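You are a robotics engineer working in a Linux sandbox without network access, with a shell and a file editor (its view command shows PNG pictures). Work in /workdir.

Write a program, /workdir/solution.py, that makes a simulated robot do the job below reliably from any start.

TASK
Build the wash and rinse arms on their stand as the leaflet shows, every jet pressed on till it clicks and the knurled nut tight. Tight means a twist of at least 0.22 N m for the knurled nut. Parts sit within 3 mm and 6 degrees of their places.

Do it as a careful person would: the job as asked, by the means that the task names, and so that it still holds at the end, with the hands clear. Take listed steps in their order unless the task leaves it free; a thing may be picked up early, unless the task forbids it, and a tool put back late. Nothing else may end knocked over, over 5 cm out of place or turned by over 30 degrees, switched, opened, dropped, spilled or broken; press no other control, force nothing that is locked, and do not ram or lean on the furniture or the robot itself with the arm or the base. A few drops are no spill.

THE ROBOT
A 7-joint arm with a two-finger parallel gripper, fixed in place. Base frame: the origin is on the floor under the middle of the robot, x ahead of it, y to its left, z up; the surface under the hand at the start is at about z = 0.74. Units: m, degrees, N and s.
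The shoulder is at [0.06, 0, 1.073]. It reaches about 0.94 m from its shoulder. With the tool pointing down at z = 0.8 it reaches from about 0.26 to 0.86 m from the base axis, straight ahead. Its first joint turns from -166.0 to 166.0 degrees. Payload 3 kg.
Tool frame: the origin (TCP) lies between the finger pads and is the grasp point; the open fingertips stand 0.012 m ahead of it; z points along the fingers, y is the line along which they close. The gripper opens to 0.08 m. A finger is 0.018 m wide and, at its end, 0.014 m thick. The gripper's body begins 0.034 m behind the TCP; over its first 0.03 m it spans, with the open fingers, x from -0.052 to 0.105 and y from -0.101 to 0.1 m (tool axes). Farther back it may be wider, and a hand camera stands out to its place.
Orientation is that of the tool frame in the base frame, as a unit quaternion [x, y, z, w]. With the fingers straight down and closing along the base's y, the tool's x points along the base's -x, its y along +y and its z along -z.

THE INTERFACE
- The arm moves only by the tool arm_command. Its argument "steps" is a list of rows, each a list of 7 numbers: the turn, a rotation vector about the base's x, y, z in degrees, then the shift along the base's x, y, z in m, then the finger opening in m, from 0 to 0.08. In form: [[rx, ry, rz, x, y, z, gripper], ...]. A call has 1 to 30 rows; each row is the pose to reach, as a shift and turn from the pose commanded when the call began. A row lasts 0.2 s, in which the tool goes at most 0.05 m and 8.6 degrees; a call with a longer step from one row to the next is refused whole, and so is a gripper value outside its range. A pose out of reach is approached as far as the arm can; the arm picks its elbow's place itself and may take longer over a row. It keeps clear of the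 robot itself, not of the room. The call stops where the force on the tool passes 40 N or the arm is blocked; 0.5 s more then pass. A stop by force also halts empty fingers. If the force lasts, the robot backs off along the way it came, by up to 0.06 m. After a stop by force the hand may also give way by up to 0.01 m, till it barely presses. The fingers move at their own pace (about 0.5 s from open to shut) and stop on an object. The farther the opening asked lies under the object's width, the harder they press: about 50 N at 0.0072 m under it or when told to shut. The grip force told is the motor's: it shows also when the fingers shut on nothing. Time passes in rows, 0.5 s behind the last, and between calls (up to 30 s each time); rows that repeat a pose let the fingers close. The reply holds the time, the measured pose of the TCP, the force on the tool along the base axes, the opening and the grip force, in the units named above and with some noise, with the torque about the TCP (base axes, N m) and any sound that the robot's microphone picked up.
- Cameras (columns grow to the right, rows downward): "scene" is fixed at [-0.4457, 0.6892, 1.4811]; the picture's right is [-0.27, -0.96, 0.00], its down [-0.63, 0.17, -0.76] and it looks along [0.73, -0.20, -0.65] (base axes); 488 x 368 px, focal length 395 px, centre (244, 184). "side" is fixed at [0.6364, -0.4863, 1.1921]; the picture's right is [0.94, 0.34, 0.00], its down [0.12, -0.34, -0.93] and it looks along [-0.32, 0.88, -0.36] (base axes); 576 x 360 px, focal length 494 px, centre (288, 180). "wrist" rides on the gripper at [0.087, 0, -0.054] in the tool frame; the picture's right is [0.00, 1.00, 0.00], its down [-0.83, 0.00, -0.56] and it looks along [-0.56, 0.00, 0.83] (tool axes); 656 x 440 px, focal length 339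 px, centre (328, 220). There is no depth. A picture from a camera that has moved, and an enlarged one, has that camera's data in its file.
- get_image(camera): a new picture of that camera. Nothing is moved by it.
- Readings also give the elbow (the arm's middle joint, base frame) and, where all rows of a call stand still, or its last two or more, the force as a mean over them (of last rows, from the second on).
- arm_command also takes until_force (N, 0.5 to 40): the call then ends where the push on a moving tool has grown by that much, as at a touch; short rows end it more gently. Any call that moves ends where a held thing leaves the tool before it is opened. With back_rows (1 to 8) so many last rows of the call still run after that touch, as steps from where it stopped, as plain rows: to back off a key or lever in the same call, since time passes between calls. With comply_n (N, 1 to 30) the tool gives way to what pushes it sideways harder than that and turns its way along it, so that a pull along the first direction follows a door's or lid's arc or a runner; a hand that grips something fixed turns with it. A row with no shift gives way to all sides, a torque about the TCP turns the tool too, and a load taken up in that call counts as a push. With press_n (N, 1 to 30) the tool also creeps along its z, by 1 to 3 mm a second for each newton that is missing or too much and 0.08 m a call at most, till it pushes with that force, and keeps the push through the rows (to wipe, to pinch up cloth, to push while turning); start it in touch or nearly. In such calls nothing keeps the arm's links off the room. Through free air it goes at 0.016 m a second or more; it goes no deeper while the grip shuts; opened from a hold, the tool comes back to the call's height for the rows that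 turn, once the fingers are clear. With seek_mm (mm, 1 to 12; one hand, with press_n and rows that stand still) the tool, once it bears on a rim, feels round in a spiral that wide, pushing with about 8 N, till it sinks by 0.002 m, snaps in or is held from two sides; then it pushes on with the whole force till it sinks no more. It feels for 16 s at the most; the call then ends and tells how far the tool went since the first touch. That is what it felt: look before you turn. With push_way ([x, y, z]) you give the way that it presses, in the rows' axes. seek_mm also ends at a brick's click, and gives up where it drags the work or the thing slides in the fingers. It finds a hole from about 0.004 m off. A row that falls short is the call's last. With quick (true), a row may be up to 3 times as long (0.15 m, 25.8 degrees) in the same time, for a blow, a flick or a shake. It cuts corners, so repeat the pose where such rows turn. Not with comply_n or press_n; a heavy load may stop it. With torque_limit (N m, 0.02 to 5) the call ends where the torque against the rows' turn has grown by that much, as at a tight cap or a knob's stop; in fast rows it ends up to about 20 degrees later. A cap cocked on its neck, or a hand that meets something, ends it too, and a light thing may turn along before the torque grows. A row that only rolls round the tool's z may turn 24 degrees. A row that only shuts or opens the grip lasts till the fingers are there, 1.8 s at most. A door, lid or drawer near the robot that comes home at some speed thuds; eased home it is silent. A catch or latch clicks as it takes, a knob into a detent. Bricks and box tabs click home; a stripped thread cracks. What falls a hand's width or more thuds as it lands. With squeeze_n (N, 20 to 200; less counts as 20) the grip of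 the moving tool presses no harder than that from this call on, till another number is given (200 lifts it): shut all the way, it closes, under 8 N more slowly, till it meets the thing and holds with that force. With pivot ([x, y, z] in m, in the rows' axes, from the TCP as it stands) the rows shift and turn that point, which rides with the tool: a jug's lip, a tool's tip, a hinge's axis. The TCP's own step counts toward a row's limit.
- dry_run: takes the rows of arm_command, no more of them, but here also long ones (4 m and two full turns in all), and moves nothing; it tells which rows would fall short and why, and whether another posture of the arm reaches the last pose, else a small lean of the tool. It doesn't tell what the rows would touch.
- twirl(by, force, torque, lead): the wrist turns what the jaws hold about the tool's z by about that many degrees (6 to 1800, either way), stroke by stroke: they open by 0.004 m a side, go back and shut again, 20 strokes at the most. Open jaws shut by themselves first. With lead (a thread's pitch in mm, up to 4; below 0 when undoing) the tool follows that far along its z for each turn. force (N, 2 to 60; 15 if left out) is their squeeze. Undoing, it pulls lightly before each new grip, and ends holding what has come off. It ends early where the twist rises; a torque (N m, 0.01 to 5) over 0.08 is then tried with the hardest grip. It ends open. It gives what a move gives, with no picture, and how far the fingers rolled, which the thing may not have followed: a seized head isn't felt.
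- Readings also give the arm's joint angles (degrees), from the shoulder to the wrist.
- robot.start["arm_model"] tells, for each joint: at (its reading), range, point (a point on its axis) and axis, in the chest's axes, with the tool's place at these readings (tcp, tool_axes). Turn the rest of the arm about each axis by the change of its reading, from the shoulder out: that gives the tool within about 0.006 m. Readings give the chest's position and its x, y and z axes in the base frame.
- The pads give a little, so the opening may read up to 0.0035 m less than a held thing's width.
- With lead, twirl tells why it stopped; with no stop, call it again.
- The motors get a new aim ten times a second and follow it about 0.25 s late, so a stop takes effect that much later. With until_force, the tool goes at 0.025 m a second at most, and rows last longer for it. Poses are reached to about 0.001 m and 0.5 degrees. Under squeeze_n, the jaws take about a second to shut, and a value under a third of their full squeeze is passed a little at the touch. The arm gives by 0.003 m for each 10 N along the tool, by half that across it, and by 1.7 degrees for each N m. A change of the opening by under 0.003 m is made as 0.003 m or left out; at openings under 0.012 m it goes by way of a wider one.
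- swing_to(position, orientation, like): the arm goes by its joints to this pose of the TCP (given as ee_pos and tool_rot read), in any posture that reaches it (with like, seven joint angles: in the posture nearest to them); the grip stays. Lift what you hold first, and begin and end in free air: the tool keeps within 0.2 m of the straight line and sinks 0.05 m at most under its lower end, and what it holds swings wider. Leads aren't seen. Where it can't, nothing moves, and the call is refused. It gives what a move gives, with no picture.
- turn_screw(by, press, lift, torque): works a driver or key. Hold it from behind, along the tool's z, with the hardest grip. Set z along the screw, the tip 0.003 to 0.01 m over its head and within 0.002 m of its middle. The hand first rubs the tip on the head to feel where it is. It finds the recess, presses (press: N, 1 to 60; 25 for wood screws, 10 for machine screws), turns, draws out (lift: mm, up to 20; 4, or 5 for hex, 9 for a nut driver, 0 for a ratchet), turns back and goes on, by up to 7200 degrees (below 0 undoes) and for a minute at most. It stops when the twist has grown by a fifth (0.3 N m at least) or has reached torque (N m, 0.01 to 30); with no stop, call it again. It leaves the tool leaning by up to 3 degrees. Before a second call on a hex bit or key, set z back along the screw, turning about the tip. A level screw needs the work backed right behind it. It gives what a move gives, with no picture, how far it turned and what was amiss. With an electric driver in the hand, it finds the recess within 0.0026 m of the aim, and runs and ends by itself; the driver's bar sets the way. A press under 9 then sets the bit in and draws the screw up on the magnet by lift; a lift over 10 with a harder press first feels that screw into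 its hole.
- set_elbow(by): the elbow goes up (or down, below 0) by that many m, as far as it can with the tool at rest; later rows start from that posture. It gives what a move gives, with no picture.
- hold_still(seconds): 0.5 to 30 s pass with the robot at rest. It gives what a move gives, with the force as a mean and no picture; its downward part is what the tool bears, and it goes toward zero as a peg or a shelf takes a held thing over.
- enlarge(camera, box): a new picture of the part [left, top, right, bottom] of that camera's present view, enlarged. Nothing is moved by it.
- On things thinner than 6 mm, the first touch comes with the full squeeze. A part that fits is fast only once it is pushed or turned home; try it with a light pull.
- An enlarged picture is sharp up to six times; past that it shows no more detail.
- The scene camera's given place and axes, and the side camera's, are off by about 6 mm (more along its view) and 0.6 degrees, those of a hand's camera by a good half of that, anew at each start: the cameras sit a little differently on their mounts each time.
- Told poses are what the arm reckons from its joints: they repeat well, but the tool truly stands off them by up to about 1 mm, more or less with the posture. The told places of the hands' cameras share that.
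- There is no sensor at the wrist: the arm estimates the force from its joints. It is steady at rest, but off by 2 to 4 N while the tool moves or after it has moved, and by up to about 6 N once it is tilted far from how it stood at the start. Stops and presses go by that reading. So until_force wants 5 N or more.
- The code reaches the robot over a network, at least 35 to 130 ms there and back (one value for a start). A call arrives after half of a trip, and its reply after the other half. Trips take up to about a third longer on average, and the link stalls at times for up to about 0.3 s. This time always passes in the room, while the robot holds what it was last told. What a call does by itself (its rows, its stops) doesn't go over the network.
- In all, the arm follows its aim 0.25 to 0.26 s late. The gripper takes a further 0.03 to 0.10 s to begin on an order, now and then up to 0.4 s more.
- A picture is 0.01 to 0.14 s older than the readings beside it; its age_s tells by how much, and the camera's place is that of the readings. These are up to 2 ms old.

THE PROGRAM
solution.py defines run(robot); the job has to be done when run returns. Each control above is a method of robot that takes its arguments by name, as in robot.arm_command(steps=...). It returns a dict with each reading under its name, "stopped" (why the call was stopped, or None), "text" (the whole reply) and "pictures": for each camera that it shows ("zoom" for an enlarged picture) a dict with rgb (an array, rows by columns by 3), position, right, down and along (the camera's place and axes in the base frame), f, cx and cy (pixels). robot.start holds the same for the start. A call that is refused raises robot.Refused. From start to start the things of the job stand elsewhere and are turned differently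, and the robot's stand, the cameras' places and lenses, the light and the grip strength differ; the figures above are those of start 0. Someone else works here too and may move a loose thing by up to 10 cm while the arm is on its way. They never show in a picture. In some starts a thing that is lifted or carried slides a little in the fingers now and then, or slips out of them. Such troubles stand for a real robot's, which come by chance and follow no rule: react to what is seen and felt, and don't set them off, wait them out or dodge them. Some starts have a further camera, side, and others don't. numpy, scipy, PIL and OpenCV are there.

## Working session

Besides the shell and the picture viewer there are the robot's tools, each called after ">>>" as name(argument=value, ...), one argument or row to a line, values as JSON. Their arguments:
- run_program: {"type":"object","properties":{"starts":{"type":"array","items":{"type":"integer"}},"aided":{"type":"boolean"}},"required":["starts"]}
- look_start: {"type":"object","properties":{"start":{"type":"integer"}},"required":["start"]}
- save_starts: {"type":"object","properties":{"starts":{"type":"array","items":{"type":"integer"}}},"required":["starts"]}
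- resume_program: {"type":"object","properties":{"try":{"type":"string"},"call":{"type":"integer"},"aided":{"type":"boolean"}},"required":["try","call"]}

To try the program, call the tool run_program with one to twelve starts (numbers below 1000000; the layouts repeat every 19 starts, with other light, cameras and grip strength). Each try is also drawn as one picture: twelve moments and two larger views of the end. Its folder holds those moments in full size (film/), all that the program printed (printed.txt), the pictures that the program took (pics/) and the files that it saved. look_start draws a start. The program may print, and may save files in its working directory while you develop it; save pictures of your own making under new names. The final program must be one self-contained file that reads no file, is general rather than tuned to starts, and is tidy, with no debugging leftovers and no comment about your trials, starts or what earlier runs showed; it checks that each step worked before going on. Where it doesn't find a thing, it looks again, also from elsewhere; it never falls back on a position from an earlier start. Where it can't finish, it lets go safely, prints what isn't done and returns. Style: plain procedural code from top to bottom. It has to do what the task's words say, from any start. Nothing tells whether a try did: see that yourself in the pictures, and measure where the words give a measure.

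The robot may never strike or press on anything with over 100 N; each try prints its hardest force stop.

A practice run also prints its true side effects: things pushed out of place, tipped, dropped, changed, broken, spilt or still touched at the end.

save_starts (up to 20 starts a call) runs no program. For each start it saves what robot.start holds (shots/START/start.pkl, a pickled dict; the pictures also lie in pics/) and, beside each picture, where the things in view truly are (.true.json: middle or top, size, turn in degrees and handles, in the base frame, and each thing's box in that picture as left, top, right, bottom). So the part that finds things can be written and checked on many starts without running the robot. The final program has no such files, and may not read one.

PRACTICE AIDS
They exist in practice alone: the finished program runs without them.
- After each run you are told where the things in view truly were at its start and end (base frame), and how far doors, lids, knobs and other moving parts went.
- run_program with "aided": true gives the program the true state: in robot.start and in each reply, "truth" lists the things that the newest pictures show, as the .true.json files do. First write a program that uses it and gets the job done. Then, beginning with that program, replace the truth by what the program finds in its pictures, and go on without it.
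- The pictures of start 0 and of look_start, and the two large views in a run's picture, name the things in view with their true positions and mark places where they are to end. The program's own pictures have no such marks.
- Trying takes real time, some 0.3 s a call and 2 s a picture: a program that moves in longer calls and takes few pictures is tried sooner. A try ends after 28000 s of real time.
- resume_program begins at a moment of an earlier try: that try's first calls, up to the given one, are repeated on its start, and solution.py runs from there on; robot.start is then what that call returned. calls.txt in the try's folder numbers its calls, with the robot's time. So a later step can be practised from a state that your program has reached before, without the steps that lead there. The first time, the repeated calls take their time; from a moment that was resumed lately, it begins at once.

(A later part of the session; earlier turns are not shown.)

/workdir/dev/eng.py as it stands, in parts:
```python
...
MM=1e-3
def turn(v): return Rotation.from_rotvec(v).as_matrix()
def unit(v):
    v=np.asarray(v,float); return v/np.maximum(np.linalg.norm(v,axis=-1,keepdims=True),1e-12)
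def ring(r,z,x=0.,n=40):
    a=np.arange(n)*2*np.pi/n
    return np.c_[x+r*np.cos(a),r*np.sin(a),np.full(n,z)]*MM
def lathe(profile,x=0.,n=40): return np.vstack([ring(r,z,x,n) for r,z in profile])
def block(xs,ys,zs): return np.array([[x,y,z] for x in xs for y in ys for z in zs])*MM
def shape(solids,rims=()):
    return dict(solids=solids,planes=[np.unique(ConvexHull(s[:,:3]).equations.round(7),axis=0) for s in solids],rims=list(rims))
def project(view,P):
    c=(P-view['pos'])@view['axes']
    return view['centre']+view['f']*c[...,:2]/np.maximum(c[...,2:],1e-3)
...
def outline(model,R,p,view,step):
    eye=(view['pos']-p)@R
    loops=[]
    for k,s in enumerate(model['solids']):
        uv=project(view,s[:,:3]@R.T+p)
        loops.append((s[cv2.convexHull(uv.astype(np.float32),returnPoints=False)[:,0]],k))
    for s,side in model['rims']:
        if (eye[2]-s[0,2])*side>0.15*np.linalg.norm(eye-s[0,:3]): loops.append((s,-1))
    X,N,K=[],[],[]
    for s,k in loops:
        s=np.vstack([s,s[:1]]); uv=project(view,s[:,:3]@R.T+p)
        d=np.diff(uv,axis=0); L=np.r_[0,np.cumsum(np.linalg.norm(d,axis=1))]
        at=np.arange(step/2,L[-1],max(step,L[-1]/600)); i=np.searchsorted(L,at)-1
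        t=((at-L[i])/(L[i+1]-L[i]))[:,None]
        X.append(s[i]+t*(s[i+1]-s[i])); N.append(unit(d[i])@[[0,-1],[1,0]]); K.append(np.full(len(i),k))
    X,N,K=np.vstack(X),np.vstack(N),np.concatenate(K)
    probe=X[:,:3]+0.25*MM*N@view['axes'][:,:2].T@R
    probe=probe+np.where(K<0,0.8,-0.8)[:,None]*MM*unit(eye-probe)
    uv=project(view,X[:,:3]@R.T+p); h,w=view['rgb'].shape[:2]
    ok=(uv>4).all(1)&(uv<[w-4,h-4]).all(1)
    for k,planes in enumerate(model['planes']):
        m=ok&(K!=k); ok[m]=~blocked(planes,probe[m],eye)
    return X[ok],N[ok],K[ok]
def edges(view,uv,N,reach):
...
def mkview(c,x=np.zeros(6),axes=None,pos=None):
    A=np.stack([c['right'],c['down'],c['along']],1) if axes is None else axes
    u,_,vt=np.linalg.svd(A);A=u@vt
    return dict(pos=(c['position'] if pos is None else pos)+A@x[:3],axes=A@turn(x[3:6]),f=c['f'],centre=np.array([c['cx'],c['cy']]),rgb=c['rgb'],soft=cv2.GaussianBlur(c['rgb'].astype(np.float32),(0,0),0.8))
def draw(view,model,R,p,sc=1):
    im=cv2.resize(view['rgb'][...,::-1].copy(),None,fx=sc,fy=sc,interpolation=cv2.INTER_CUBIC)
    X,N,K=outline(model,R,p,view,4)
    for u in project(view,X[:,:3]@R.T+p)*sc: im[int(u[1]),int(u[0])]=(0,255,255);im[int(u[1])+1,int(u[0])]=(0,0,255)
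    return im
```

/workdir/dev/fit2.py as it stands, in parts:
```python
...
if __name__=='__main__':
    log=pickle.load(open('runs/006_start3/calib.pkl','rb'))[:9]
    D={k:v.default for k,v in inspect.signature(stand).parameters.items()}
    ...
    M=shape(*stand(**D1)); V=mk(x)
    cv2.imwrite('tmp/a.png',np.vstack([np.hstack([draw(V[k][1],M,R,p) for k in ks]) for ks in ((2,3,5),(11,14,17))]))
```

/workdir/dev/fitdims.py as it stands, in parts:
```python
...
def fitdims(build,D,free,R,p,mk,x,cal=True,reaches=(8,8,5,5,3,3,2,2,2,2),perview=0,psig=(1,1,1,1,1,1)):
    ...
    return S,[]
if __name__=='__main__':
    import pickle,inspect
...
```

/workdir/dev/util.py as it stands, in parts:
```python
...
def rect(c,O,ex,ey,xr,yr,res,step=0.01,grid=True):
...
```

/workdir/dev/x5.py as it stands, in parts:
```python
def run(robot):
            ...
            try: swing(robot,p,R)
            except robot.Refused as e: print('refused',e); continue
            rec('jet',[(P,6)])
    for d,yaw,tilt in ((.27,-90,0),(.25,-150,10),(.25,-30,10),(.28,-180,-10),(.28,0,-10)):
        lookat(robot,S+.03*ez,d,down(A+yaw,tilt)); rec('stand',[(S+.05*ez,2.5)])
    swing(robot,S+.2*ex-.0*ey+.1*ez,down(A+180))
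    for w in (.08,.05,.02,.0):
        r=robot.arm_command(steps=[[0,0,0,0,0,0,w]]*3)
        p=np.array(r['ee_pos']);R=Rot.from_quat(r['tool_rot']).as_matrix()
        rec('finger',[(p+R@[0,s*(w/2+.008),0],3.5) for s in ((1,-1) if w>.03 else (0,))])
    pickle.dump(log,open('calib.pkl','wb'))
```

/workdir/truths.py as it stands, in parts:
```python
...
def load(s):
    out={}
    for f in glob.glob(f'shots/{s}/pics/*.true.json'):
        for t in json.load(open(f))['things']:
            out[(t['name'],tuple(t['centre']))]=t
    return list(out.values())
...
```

View /workdir/tmp/a0.png

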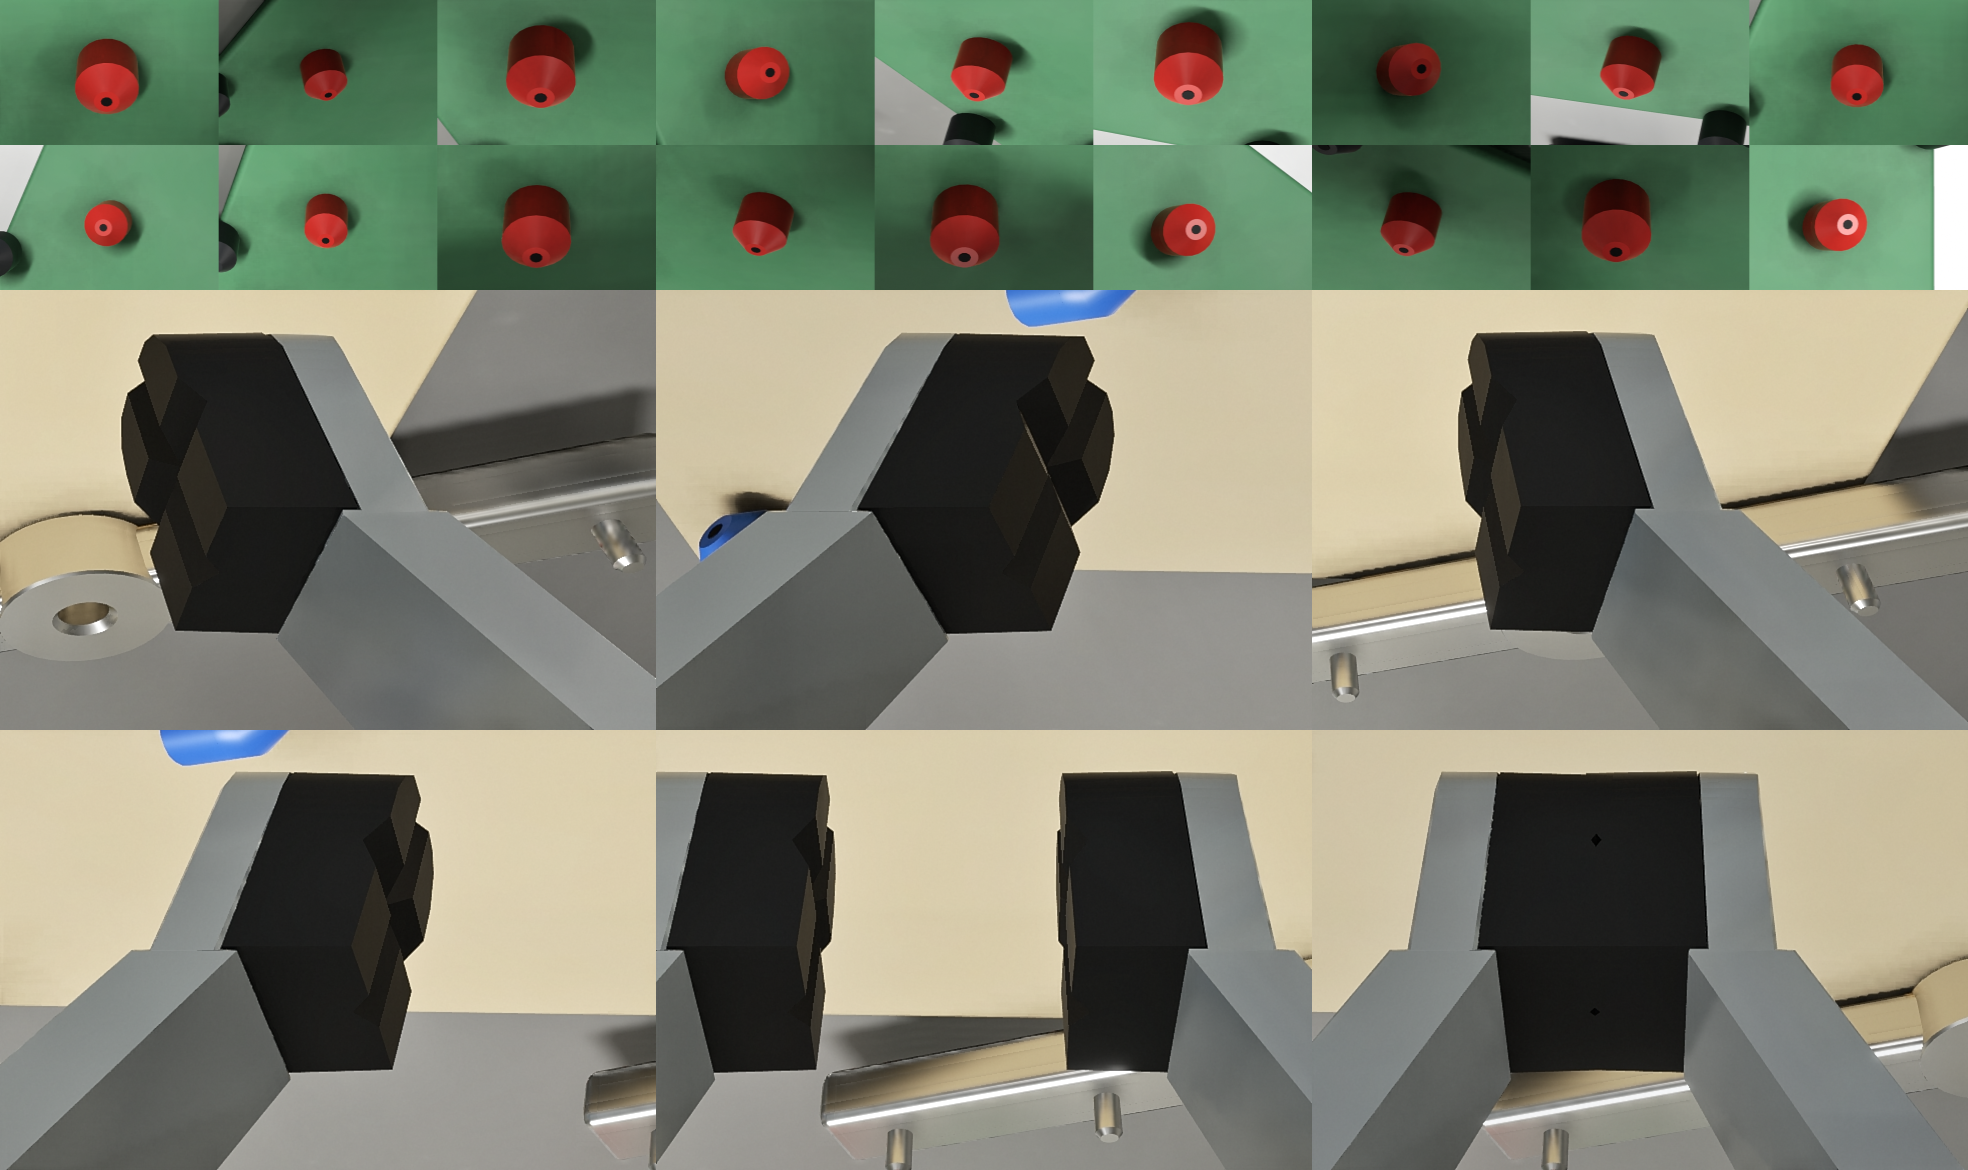

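```bash
cd /workdir; cat > dev/fit3.py <<'E'
import sys; sys.path.insert(0,'dev')
from fitdims import *
import pickle,inspect
from scipy.optimize import least_squares
C=np.array([[0,-0.82707,-0.56216],[1,0,0],[0,-0.56216,0.82707]]);CP=np.array([0.0866,0,-0.05355])
def worlderr(log):
    def res(x):
        o=[]
        for l in log:
            R=Rotation.from_quat(l[1]['tool_rot']).as_matrix(); c=l[2]
            Rc=np.stack([c['right'],c['down'],c['along']],1)
            Rm=turn(x[:3])@R@C@turn(x[3:6])
            Rt=turn(x[:3]).T@Rc@(C@turn(x[3:6])).T
            o.append(np.r_[Rotation.from_matrix(Rc@Rm.T).as_rotvec(degrees=True),1e3*(c['position']-l[1]['ee_pos']-Rt@x[6:9]-x[9:12])])
        return np.array(o)
    r=least_squares(lambda x:res(x).ravel(),np.zeros(12),x_scale=1e-3)
    print('E',np.degrees(r.x[:3]),'C',np.degrees(r.x[3:6]),'c',r.x[6:9]*1e3,'d',r.x[9:]*1e3,res(r.x).std(0))
    return turn(r.x[:3]),r.x[9:]
def jet(r=9,h=12,r2=3.2,H=18.6,ro=1.5,Ho=18.8):
    return [lathe([(r,0),(r,h),(r2,H)])],[(ring(ro,Ho),1),(ring(r,h),1)][:1]
if __name__=='__main__':
  for f in ('runs/007_start9/calib.pkl','runs/007_start14/calib.pkl'):
    full=pickle.load(open(f,'rb')); E0,d0=worlderr(full)
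    log=[l for l in full if l[0]=='jet']
    D={k:v.default for k,v in inspect.signature(jet).parameters.items()}
    for mode in ('ee','told'):
        print(mode)
        E,d=(E0.T,d0) if mode=='ee' else (np.eye(3),0)
        def mk(x): return [(i,mkview(c,x,E@np.stack([c['right'],c['down'],c['along']],1),c['position']-d)) for i,l in enumerate(log) for c in l[3]]
        # coarse by colour centroid
        def cen(v):
            m=(v['rgb'][...,0].astype(int)-v['rgb'][...,1])>15; y,x=np.nonzero(m); return np.array([x.mean(),y.mean()])+.5
        V=mk(np.zeros(6));cs=[cen(v) for _,v in V]
        def rr(x): return np.concatenate([project(dict(v,pos=v['pos']+v['axes']@x[:3],axes=v['axes']@turn(x[3:6])),x[6:])-c for (_,v),c in zip(V,cs)])
        s=least_squares(rr,np.r_[np.zeros(6),log[0][4]],x_scale=1e-3).x
        R=np.eye(3);p=s[6:]-[0,0,.008];x=s[:6]
        D1,R,p,x=fitdims(jet,D,list(D),R,p,mk,x,reaches=(8,8,5,5,5,3,3,3),psig=(1,1,1,1e-6,1e-6,1e-6))
        D1,R,p,x=fitdims(jet,D1,list(D),R,p,mk,x,perview=2,reaches=(3,2,2,2),psig=(1,1,1,1e-6,1e-6,1e-6)) 
        pickle.dump((E,d,x),open(f.replace('calib','cal_'+mode),'wb'))
E
sed -i 's/if perview: print(np.c_.*/if perview: print("perview sd",dv.std(0)[:3]*1e3,np.degrees(dv.std(0)[3:]))/' dev/fitdims.py; time python3 dev/fit3.py
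```

```text
E [-0.06 -0.01  0.05] C [-0.006 -0.006  0.03 ] c [ 86.547  -0.025 -53.265] d [ 0.81  -0.895 -0.039] [0.043 0.047 0.045 0.213 0.186 0.192]
ee
med res 0.691 cal [-1.442 -4.138 -5.117] [-0.257  0.014  0.193] p [225.281 612.677 747.611] rot [0. 0. 0.]
{'r': 9.0, 'h': 12.98, 'r2': 0.83, 'H': 19.77, 'ro': 1.57, 'Ho': 19.03}
med res 0.165 cal [-1.58  -4.022 -5.199] [-0.248  0.054  0.171] p [225.235 612.71  747.74 ] rot [0. 0. 0.]
{'r': 8.98, 'h': 13.04, 'r2': 1.15, 'H': 19.42, 'ro': 1.58, 'Ho': 19.06}
perview sd [0.077 0.069 0.062] [0.009 0.008 0.006]
told
med res 0.764 cal [-1.714 -4.384 -5.22 ] [-0.32   0.07   0.242] p [226.115 611.604 747.473] rot [0. 0. 0.]
{'r': 9.0, 'h': 13.04, 'r2': 1.17, 'H': 19.41, 'ro': 1.57, 'Ho': 19.04}
med res 0.166 cal [-1.589 -4.083 -5.26 ] [-0.265  0.03   0.216] p [226.079 611.612 747.643] rot [0. 0. 0.]
{'r': 8.98, 'h': 13.04, 'r2': 1.14, 'H': 19.43, 'ro': 1.58, 'Ho': 19.06}
perview sd [0.09  0.078 0.071] [0.011 0.011 0.007]
E [0.032 0.038 0.054] C [-0.022 -0.002  0.031] c [ 86.608   0.03  -53.36 ] d [-1.241  0.843 -0.283] [0.038 0.05  0.044 0.129 0.182 0.128]
ee
med res 1.269 cal [ 3.898 -1.838 -1.486] [-0.012  0.044  0.005] p [274.897 601.798 748.06 ] rot [-0.  0. -0.]
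{'r': 8.98, 'h': 13.08, 'r2': 7.15, 'H': 15.11, 'ro': 1.54, 'Ho': 19.07}
med res 0.203 cal [ 3.623 -1.684 -1.478] [ 0.002  0.08  -0.024] p [275.025 601.759 748.241] rot [ 0.  0. -0.]
{'r': 8.98, 'h': 13.01, 'r2': 6.45, 'H': 15.85, 'ro': 1.56, 'Ho': 19.05}
perview sd [0.101 0.12  0.175] [0.014 0.013 0.009]
told
med res 1.079 cal [ 3.935 -1.867 -1.464] [-0.025  0.02   0.02 ] p [273.441 602.866 747.859] rot [-0.  0. -0.]
{'r': 8.97, 'h': 13.07, 'r2': 6.07, 'H': 16.28, 'ro': 1.55, 'Ho': 19.08}
med res 0.205 cal [ 3.804 -1.679 -1.728] [-0.008  0.019 -0.002] p [273.61  602.735 748.006] rot [ 0.  0. -0.]
{'r': 8.98, 'h': 13.04, 'r2': 3.53, 'H': 19.0, 'ro': 1.56, 'Ho': 19.07}
perview sd [0.098 0.113 0.193] [0.014 0.014 0.009]
real	0m3.684s
user	0m6.089s
sys	0m0.240s
```

```bash
cd /workdir; sed -i "s/if (eye\[2\]-s\[0,2\])\*side>0.15/if side==0 or (eye[2]-s[0,2])*side>0.15/" dev/eng.py; cat > dev/fit4.py <<'E'
import sys; sys.path.insert(0,'dev')
from fit3 import *
def lines(w,ya=9.3,ya2=9.3,xa=8.75,zt=11.6,zr=-6.5,yd=8,yd2=8,zd=-6.5):
    L=[]
    for s in (1,-1):
        h=w/2
        L+= [[(xa,s*(h+ya),-5),(xa,s*(h+ya2),10)],[(8.5,s*(h+2),zt),(8.5,s*(h+8),zt)],[(-8.75,s*(h+1.5),zr),(-8.75,s*(h+7),zr)],[(-7,s*(h+yd),zd),(7,s*(h+yd2),zd)]]
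    return np.array(L)*MM
for f in ('runs/007_start9/calib.pkl','runs/007_start14/calib.pkl'):
    full=pickle.load(open(f,'rb')); E,d,x=pickle.load(open(f.replace('calib','cal_ee'),'rb'))
    V=[(l[1]['width']*1e3,mkview(c,x,C,np.array([.08657,0,-.05335]))) for l in full if l[0]=='finger' for c in l[3]]
    D={k:v.default for k,v in list(inspect.signature(lines).parameters.items())[1:]}
    names=list(D); q=np.array([D[k] for k in names]+[0.]); t=np.linspace(0,1,20)[None,:,None]
    def pts(w,q):
        L=lines(w,*q[:-1])+[0,q[-1]*MM,0]; return (L[:,:1]*(1-t)+L[:,1:]*t).reshape(-1,3),np.repeat(L[:,1]-L[:,0],20,0)
    for reach in (12,8,5,3,3):
        obs=[]
        for w,v in V:
            P,T=pts(w,q);uv=project(v,P);N=unit(project(v,P+T*.01)-uv)@[[0,1],[-1,0]]
            ok=(uv>5).all(1)&(uv<[650,435]).all(1)
            off,wt=edges(v,uv[ok],N[ok],reach); obs.append((ok,uv[ok]+off[:,None]*N[ok],N[ok],wt))
        res=lambda q:np.concatenate([((project(v,pts(w,q)[0][ok])-u)*N).sum(1)*wt for (w,v),(ok,u,N,wt) in zip(V,obs)])
        s=least_squares(res,q,loss='cauchy',f_scale=reach*.2);q=s.x
    print(dict(zip(names+['dy'],q.round(2).tolist())),np.median(abs(s.fun)))
    ims=[]
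    for w,v in V:
        im=v['rgb'][...,::-1].copy()
        for u in project(v,pts(w,q)[0]): cv2.circle(im,(int(u[0]),int(u[1])),1,(0,0,255),-1)
        ims.append(im)
    cv2.imwrite('tmp/a.png',np.vstack([np.hstack(ims[:3]),np.hstack(ims[3:])]))
E
python3 dev/fit4.py
```

```text
{'ya': 9.4, 'ya2': 9.4, 'xa': 8.91, 'zt': 10.11, 'zr': -5.37, 'yd': 8.02, 'yd2': 8.03, 'zd': -5.79, 'dy': 0.16} 0.3155148831418561
{'ya': 9.46, 'ya2': 9.46, 'xa': 8.52, 'zt': 10.22, 'zr': -6.83, 'yd': 8.0, 'yd2': 8.02, 'zd': -5.5, 'dy': 0.27} 0.2292262803349806
```

```bash
cd /workdir; cat > dev/fit5.py <<'E'
import sys; sys.path.insert(0,'dev')
from fit3 import *
def stand(L=145,W=24.7,T=10.4,L2=120,br=19,bz=30,bc=1,sr=5,tz=101.5,pr=4,pz=104,a0=127,a1=135,aw=20.8,az=34.5,ai=17,ah=39.5,at=43.7,b0=76.4,b1=84.2,bw=15.7,bzz=72.5,bi=12,bh=77,bt=82.3,aw2=21,bw2=16.1,th=1.5):
    S=[block((-L,L),(-W,W),(T-th,T)),block((-W,W),(-L2,L2),(T-th,T)),lathe([(br,bz-bc-.5),(br,bz-bc),(br-bc,bz)],n=24),lathe([(sr,bz),(sr,tz)]),lathe([(pr,tz),(pr,pz)])]
    for s in (1,-1):
        S.append(block((s*a0,s*a1),(-aw,aw),(T,az))); S.append(block((-bw,bw),(s*b0,s*b1),(T,bzz)))
        for t in (1,-1):
            S.append(np.array([[s*x,t*y,z] for x in (a0,a1) for y,z in ((ai,az),(ai,ah),(aw2,at),(aw2,az))])*MM)
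            S.append(np.array([[t*y,s*x,z] for x in (b0,b1) for y,z in ((bi,bzz),(bi,bh),(bw2,bt),(bw2,bzz))])*MM)
    return S,[]
if __name__=='__main__':
  for f,p0,yaw in (('runs/007_start14/calib.pkl',[.423,.4267,.74],-45),('runs/007_start9/calib.pkl',[.3532,.4207,.74],-47)):
    full=pickle.load(open(f,'rb')); E,d,x=pickle.load(open(f.replace('calib','cal_ee'),'rb'))
    log=[l for l in full if l[0]=='stand']
    D={k:v.default for k,v in inspect.signature(stand).parameters.items()}
    def mk(x): return [(i,mkview(c,x,E@np.stack([c['right'],c['down'],c['along']],1),c['position']-d)) for i,l in enumerate(log) for c in [l[2]]+l[3]]
    R=turn([0,0,np.radians(yaw)]);p=np.array(p0)
    D1,R,p,_=fitdims(stand,D,[],R,p,mk,x,cal=False,reaches=(5,5,3,3,3))
    D1,R,p,_=fitdims(stand,D1,[k for k in D if k!='pz'],R,p,mk,x,cal=False,perview=1,reaches=(3,)*5+(2,)*7)
    print('ref',x[:3]*1e3,np.degrees(x[3:]))
    fitdims(stand,D1,[],R,p,mk,x,cal=True,perview=1,reaches=(2,)*7)
  M=shape(*stand(**D1)); V=mk(x)
  cv2.imwrite('tmp/a.png',np.vstack([np.hstack([draw(V[k][1],M,R,p,1.5) for k in ks]) for ks in ((2,3),(6,9))]))
E
python3 dev/fit5.py
```

```text
med res 0.82 cal [ 3.623 -1.684 -1.478] [ 0.002  0.08  -0.024] p [424.023 426.84  740.268] rot [ -0.046   0.005 -44.507]
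{}
med res 0.249 cal [ 3.623 -1.684 -1.478] [ 0.002  0.08  -0.024] p [424.125 426.721 739.79 ] rot [  0.008  -0.068 -44.438]
{'L': 144.63, 'W': 24.87, 'T': 11.59, 'L2': 119.81, 'br': 19.9, 'bz': 29.8, 'bc': 1.4, 'sr': 4.94, 'tz': 101.68, 'pr': 3.99, 'a0': 127.04, 'a1': 134.3, 'aw': 20.83, 'az': 34.7, 'ai': 17.02, 'ah': 39.77, 'at': 44.6, 'b0': 76.14, 'b1': 83.78, 'bw': 15.59, 'bzz': 72.97, 'bi': 11.99, 'bh': 77.95, 'bt': 82.54, 'aw2': 20.9, 'bw2': 16.09, 'th': 0.7}
perview sd [0.1   0.106 0.177] [0.014 0.024 0.018]
ref [ 3.623 -1.684 -1.478] [ 0.002  0.08  -0.024]
med res 0.359 cal [ 3.669 -1.951 -2.509] [-0.213  0.105  0.055] p [424.13  426.768 740.817] rot [  0.029  -0.051 -44.497]
{}
perview sd [0.102 0.123 0.116] [0.011 0.009 0.011]
med res 0.67 cal [-1.58  -4.022 -5.199] [-0.248  0.054  0.171] p [353.171 420.676 740.318] rot [ -0.052  -0.054 -47.319]
{}
med res 0.22 cal [-1.58  -4.022 -5.199] [-0.248  0.054  0.171] p [353.175 420.751 739.555] rot [ -0.016  -0.044 -47.332]
{'L': 144.7, 'W': 24.91, 'T': 11.47, 'L2': 119.91, 'br': 19.88, 'bz': 29.89, 'bc': 1.48, 'sr': 4.96, 'tz': 101.48, 'pr': 3.97, 'a0': 127.03, 'a1': 134.42, 'aw': 20.92, 'az': 34.69, 'ai': 16.94, 'ah': 39.73, 'at': 45.17, 'b0': 76.12, 'b1': 83.91, 'bw': 15.54, 'bzz': 72.82, 'bi': 11.98, 'bh': 77.81, 'bt': 82.65, 'aw2': 20.99, 'bw2': 16.09, 'th': 0.62}
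perview sd [0.033 0.071 0.046] [0.004 0.008 0.006]
ref [-1.58  -4.022 -5.199] [-0.248  0.054  0.171]
med res 0.326 cal [-1.021 -4.742 -5.483] [-0.445 -0.059  0.337] p [353.2   420.691 739.731] rot [ -0.019  -0.092 -47.512]
{}
perview sd [0.038 0.038 0.089] [0.004 0.011 0.005]
```

View /workdir/tmp/a.png

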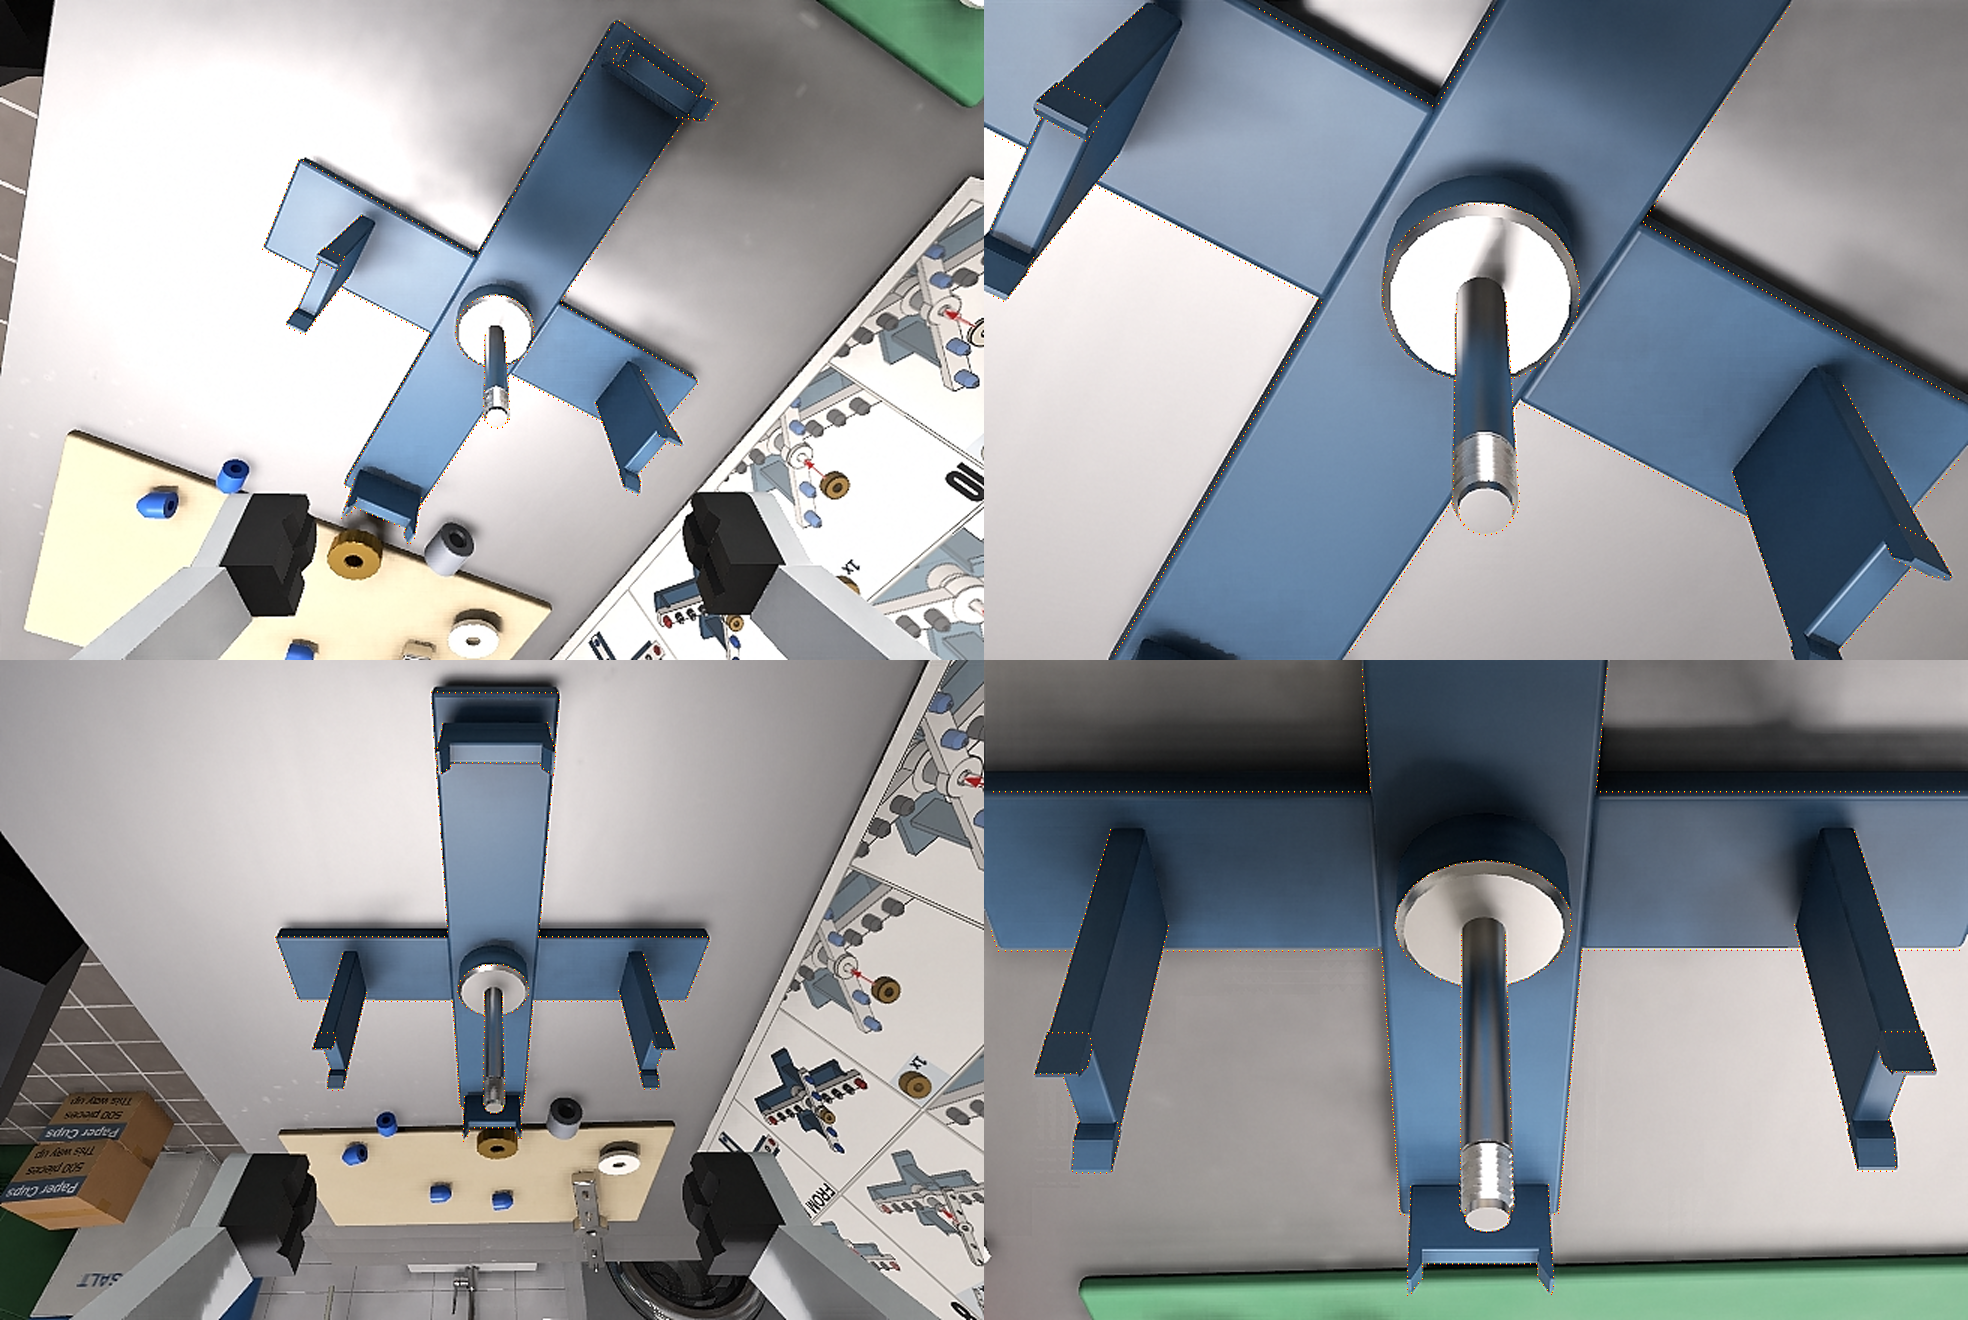

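```bash
cd /workdir; sed -e 's/^    fitdims(stand,D1,\[\],R,p,mk,x,cal=True.*/    for n in (1,3,7,20): fitdims(stand,D1,[],R,p,mk,x,cal=False,perview=1,reaches=(2,)*n); fitdims(stand,D1,[],R,p,mk,x,cal=True,perview=1,reaches=(2,)*n)\n    break/' dev/fit5.py > dev/fit5b.py; python3 dev/fit5b.py | grep -v '^{}'
```

```text
med res 0.82 cal [ 3.623 -1.684 -1.478] [ 0.002  0.08  -0.024] p [424.023 426.84  740.268] rot [ -0.046   0.005 -44.507]
med res 0.249 cal [ 3.623 -1.684 -1.478] [ 0.002  0.08  -0.024] p [424.125 426.721 739.79 ] rot [  0.008  -0.068 -44.438]
{'L': 144.63, 'W': 24.87, 'T': 11.59, 'L2': 119.81, 'br': 19.9, 'bz': 29.8, 'bc': 1.4, 'sr': 4.94, 'tz': 101.68, 'pr': 3.99, 'a0': 127.04, 'a1': 134.3, 'aw': 20.83, 'az': 34.7, 'ai': 17.02, 'ah': 39.77, 'at': 44.6, 'b0': 76.14, 'b1': 83.78, 'bw': 15.59, 'bzz': 72.97, 'bi': 11.99, 'bh': 77.95, 'bt': 82.54, 'aw2': 20.9, 'bw2': 16.09, 'th': 0.7}
perview sd [0.1   0.106 0.177] [0.014 0.024 0.018]
ref [ 3.623 -1.684 -1.478] [ 0.002  0.08  -0.024]
med res 0.416 cal [ 3.623 -1.684 -1.478] [ 0.002  0.08  -0.024] p [424.134 426.676 739.631] rot [ -0.034  -0.067 -44.453]
perview sd [0.075 0.166 0.124] [0.014 0.017 0.015]
med res 0.392 cal [ 3.513 -1.816 -2.356] [-0.151  0.136  0.007] p [424.1   426.751 740.68 ] rot [  0.005  -0.043 -44.45 ]
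perview sd [0.086 0.11  0.108] [0.009 0.009 0.01 ]
med res 0.399 cal [ 3.623 -1.684 -1.478] [ 0.002  0.08  -0.024] p [424.119 426.679 739.555] rot [ -0.051  -0.053 -44.45 ]
perview sd [0.083 0.177 0.148] [0.016 0.02  0.017]
med res 0.369 cal [ 3.628 -1.934 -2.516] [-0.208  0.114  0.045] p [424.119 426.763 740.845] rot [  0.023  -0.048 -44.484]
perview sd [0.101 0.12  0.122] [0.011 0.009 0.011]
med res 0.402 cal [ 3.623 -1.684 -1.478] [ 0.002  0.08  -0.024] p [424.118 426.689 739.519] rot [ -0.047  -0.05  -44.45 ]
perview sd [0.085 0.175 0.155] [0.016 0.02  0.017]
med res 0.359 cal [ 3.669 -1.951 -2.509] [-0.213  0.105  0.055] p [424.13  426.768 740.817] rot [  0.029  -0.051 -44.497]
perview sd [0.102 0.123 0.116] [0.011 0.009 0.011]
med res 0.401 cal [ 3.623 -1.684 -1.478] [ 0.002  0.08  -0.024] p [424.118 426.689 739.511] rot [ -0.046  -0.052 -44.45 ]
perview sd [0.085 0.175 0.155] [0.016 0.02  0.016]
med res 0.354 cal [ 3.668 -1.96  -2.498] [-0.213  0.105  0.054] p [424.13  426.77  740.796] rot [  0.03   -0.05  -44.497]
perview sd [0.102 0.124 0.115] [0.011 0.009 0.011]
```

```bash
cd /workdir; sed -e 's/^    fitdims(stand,D1,\[\],R,p,mk,x,cal=True.*/    for n in (1,2,3): fitdims(stand,D1,[k for k in D if k!="pz"],R,p,mk,x,cal=False,perview=1,reaches=(2,)*n)\n    break/' dev/fit5.py > dev/fit5b.py; python3 dev/fit5b.py | grep -v '^{}'
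```

```text
med res 0.82 cal [ 3.623 -1.684 -1.478] [ 0.002  0.08  -0.024] p [424.023 426.84  740.268] rot [ -0.046   0.005 -44.507]
med res 0.249 cal [ 3.623 -1.684 -1.478] [ 0.002  0.08  -0.024] p [424.125 426.721 739.79 ] rot [  0.008  -0.068 -44.438]
{'L': 144.63, 'W': 24.87, 'T': 11.59, 'L2': 119.81, 'br': 19.9, 'bz': 29.8, 'bc': 1.4, 'sr': 4.94, 'tz': 101.68, 'pr': 3.99, 'a0': 127.04, 'a1': 134.3, 'aw': 20.83, 'az': 34.7, 'ai': 17.02, 'ah': 39.77, 'at': 44.6, 'b0': 76.14, 'b1': 83.78, 'bw': 15.59, 'bzz': 72.97, 'bi': 11.99, 'bh': 77.95, 'bt': 82.54, 'aw2': 20.9, 'bw2': 16.09, 'th': 0.7}
perview sd [0.1   0.106 0.177] [0.014 0.024 0.018]
ref [ 3.623 -1.684 -1.478] [ 0.002  0.08  -0.024]
med res 0.261 cal [ 3.623 -1.684 -1.478] [ 0.002  0.08  -0.024] p [424.122 426.717 739.758] rot [  0.006  -0.066 -44.437]
{'L': 144.63, 'W': 24.86, 'T': 10.93, 'L2': 119.81, 'br': 19.89, 'bz': 29.82, 'bc': 1.38, 'sr': 4.94, 'tz': 101.63, 'pr': 4.01, 'a0': 127.04, 'a1': 134.3, 'aw': 20.8, 'az': 34.78, 'ai': 16.99, 'ah': 39.76, 'at': 44.56, 'b0': 76.13, 'b1': 83.79, 'bw': 15.58, 'bzz': 73.01, 'bi': 11.97, 'bh': 77.9, 'bt': 82.56, 'aw2': 20.9, 'bw2': 16.1, 'th': -0.66}
perview sd [0.092 0.097 0.168] [0.013 0.023 0.017]
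med res 0.248 cal [ 3.623 -1.684 -1.478] [ 0.002  0.08  -0.024] p [424.124 426.72  739.795] rot [  0.008  -0.067 -44.437]
{'L': 144.63, 'W': 24.87, 'T': 11.59, 'L2': 119.81, 'br': 19.89, 'bz': 29.79, 'bc': 1.4, 'sr': 4.94, 'tz': 101.63, 'pr': 3.99, 'a0': 127.04, 'a1': 134.29, 'aw': 20.82, 'az': 34.7, 'ai': 17.0, 'ah': 39.75, 'at': 44.55, 'b0': 76.14, 'b1': 83.78, 'bw': 15.59, 'bzz': 72.97, 'bi': 11.98, 'bh': 77.93, 'bt': 82.54, 'aw2': 20.91, 'bw2': 16.09, 'th': 0.71}
perview sd [0.1   0.106 0.176] [0.014 0.024 0.018]
med res 0.248 cal [ 3.623 -1.684 -1.478] [ 0.002  0.08  -0.024] p [424.125 426.718 739.774] rot [  0.008  -0.069 -44.438]
{'L': 144.63, 'W': 24.86, 'T': 10.9, 'L2': 119.81, 'br': 19.89, 'bz': 29.8, 'bc': 1.38, 'sr': 4.94, 'tz': 101.69, 'pr': 4.0, 'a0': 127.05, 'a1': 134.28, 'aw': 20.83, 'az': 34.73, 'ai': 17.01, 'ah': 39.78, 'at': 44.63, 'b0': 76.14, 'b1': 83.77, 'bw': 15.59, 'bzz': 72.99, 'bi': 11.98, 'bh': 77.97, 'bt': 82.56, 'aw2': 20.9, 'bw2': 16.09, 'th': -0.7}
perview sd [0.102 0.106 0.178] [0.014 0.024 0.018]
```

```bash
cd /workdir; cat > dev/fit6.py <<'E'
import sys,glob; sys.path.insert(0,'dev')
from fit3 import *
from util import loadpic
def stand(L=144.5,W=24.65,T=12,L2=119.6,br=19.9,bz=30,bc=1.4,sr=4.95,tz=101.6,pr=4,pz=104,a0=127.05,a1=134.3,aw=20.85,az=34.7,ai=17,ah=39.75,at=44.6,b0=76.13,b1=83.85,bw=15.6,bzz=72.9,bi=12,bh=77.9,bt=82.6,aw2=20.95,bw2=16.1):
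    th=.05
    S=[block((-L,L),(-W,W),(T-th,T)),block((-W,W),(-L2,L2),(T-th,T)),lathe([(br,bz-bc-.5),(br,bz-bc),(br-bc,bz)],n=24),lathe([(sr,bz),(sr,tz)]),lathe([(pr,tz),(pr,pz)])]
    for s in (1,-1):
        S.append(block((s*a0,s*a1),(-aw,aw),(T,az))); S.append(block((-bw,bw),(s*b0,s*b1),(T,bzz)))
        for t in (1,-1):
            S.append(np.array([[s*x,t*y,z] for x in (a0,a1) for y,z in ((ai,az),(ai,ah),(aw2,at),(aw2,az))])*MM)
            S.append(np.array([[t*y,s*x,z] for x in (b0,b1) for y,z in ((bi,bzz),(bi,bh),(bw2,bt),(bw2,bzz))])*MM)
    return S,[]
defs=lambda f:{k:v.default for k,v in inspect.signature(f).parameters.items()}
if __name__=='__main__':
  D=defs(stand)
  for f,p0,yaw in (('runs/007_start14/calib.pkl',[.424,.4267,.74],-44.45),('runs/007_start9/calib.pkl',[.3532,.4207,.74],-47.3)):
    full=pickle.load(open(f,'rb')); E,d,x=pickle.load(open(f.replace('calib','cal_ee'),'rb'))
    log=[l for l in full if l[0]=='stand']
    def mk(x): return [(i,mkview(c,x,E@np.stack([c['right'],c['down'],c['along']],1),c['position']-d)) for i,l in enumerate(log) for c in [l[2]]+l[3]]
    R=turn([0,0,np.radians(yaw)]);p=np.array(p0)
    D1,R,p,_=fitdims(stand,D,[k for k in D if k!='pz'],R,p,mk,x,cal=False,perview=1,reaches=(3,)*3+(2,)*4)
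    print('ref',x[:3]*1e3,np.degrees(x[3:]))
    fitdims(stand,D,[],R,p,mk,x,cal=True,perview=1,reaches=(2,)*7)
  full=pickle.load(open('runs/006_start3/calib.pkl','rb')); E0,d=worlderr(full);E=E0.T
  log=full[:9]
  D1,R,p,x=fitdims(stand,D,[],turn([0,0,np.radians(-45)]),np.array([.4124,.4043,.74]),mk,np.r_[0,-.001,-.003,np.radians([-.3,.1,-.2])],cal=True,perview=1,reaches=(5,3,3)+(2,)*7)
  pickle.dump((E,d,x),open('runs/006_start3/cal_ee.pkl','wb'))
  from util import rect
  def as_c(v): return dict(position=v['pos'],right=v['axes'][:,0],down=v['axes'][:,1],along=v['axes'][:,2],f=v['f'],cx=v['centre'][0],cy=v['centre'][1],rgb=v['rgb'])
  rows=[]
  for k,O,z in ((9,[.1573,.6555],.764),(11,[.1573,.6555],.764),(12,[.6545,.1585],.762),(14,[.6545,.1585],.762)):
    log=full[k:k+1];e=np.array([1,1,0])/2**.5;e2=np.array([-1,1,0])/2**.5
    ims=[rect(as_c(v),[*O,z],e,e2,(-.17,.17),(-.03,.03),.00018) for _,v in mk(x)]
    im=ims[0]
    for j in ims[2:]+ims[1:2]:
        m=j.min(2)>20;im[m]=j[m]
    rows.append(im)
  cv2.imwrite('tmp/a.png',np.vstack(rows))
E
python3 dev/fit6.py
```

```text
med res 0.309 cal [ 3.623 -1.684 -1.478] [ 0.002  0.08  -0.024] p [424.144 426.716 739.794] rot [  0.008  -0.066 -44.437]
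{'L': 144.23, 'W': 24.69, 'T': 11.27, 'L2': 119.52, 'br': 19.89, 'bz': 29.97, 'bc': 1.54, 'sr': 4.93, 'tz': 101.75, 'pr': 4.01, 'a0': 127.03, 'a1': 134.28, 'aw': 20.79, 'az': 34.77, 'ai': 17.01, 'ah': 39.81, 'at': 44.55, 'b0': 76.13, 'b1': 83.76, 'bw': 15.59, 'bzz': 72.97, 'bi': 11.95, 'bh': 77.85, 'bt': 82.56, 'aw2': 20.88, 'bw2': 16.11}
perview sd [0.106 0.111 0.164] [0.009 0.025 0.014]
ref [ 3.623 -1.684 -1.478] [ 0.002  0.08  -0.024]
med res 0.355 cal [ 3.398 -2.528 -1.815] [-0.262  0.177 -0.009] p [424.025 426.862 739.993] rot [  0.021  -0.023 -44.416]
{}
perview sd [0.053 0.075 0.141] [0.004 0.012 0.011]
med res 0.273 cal [-1.58  -4.022 -5.199] [-0.248  0.054  0.171] p [353.19  420.737 739.58 ] rot [ -0.015  -0.056 -47.339]
{'L': 144.53, 'W': 24.71, 'T': 11.22, 'L2': 119.64, 'br': 19.88, 'bz': 29.81, 'bc': 1.39, 'sr': 4.96, 'tz': 101.49, 'pr': 3.97, 'a0': 127.04, 'a1': 134.41, 'aw': 20.91, 'az': 34.75, 'ai': 16.94, 'ah': 39.8, 'at': 45.26, 'b0': 76.11, 'b1': 83.91, 'bw': 15.53, 'bzz': 72.79, 'bi': 11.99, 'bh': 77.81, 'bt': 82.67, 'aw2': 20.99, 'bw2': 16.08}
perview sd [0.031 0.075 0.04 ] [0.006 0.008 0.006]
ref [-1.58  -4.022 -5.199] [-0.248  0.054  0.171]
med res 0.328 cal [-0.904 -5.207 -4.829] [-0.485 -0.076  0.328] p [353.188 420.724 739.012] rot [ -0.006  -0.147 -47.525]
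{}
perview sd [0.035 0.027 0.069] [0.006 0.007 0.004]
E [-0.002 -0.192 -0.01 ] C [-0.    -0.006  0.001] c [ 86.572   0.043 -53.548] d [ 1.071  0.233 -0.216] [0.033 0.035 0.052 0.105 0.111 0.14 ]
med res 0.384 cal [-0.295 -1.851 -0.178] [-0.489  0.227 -0.281] p [412.269 404.28  739.497] rot [ -0.084   0.054 -44.87 ]
{}
perview sd [0.066 0.123 0.088] [0.021 0.009 0.009]
```

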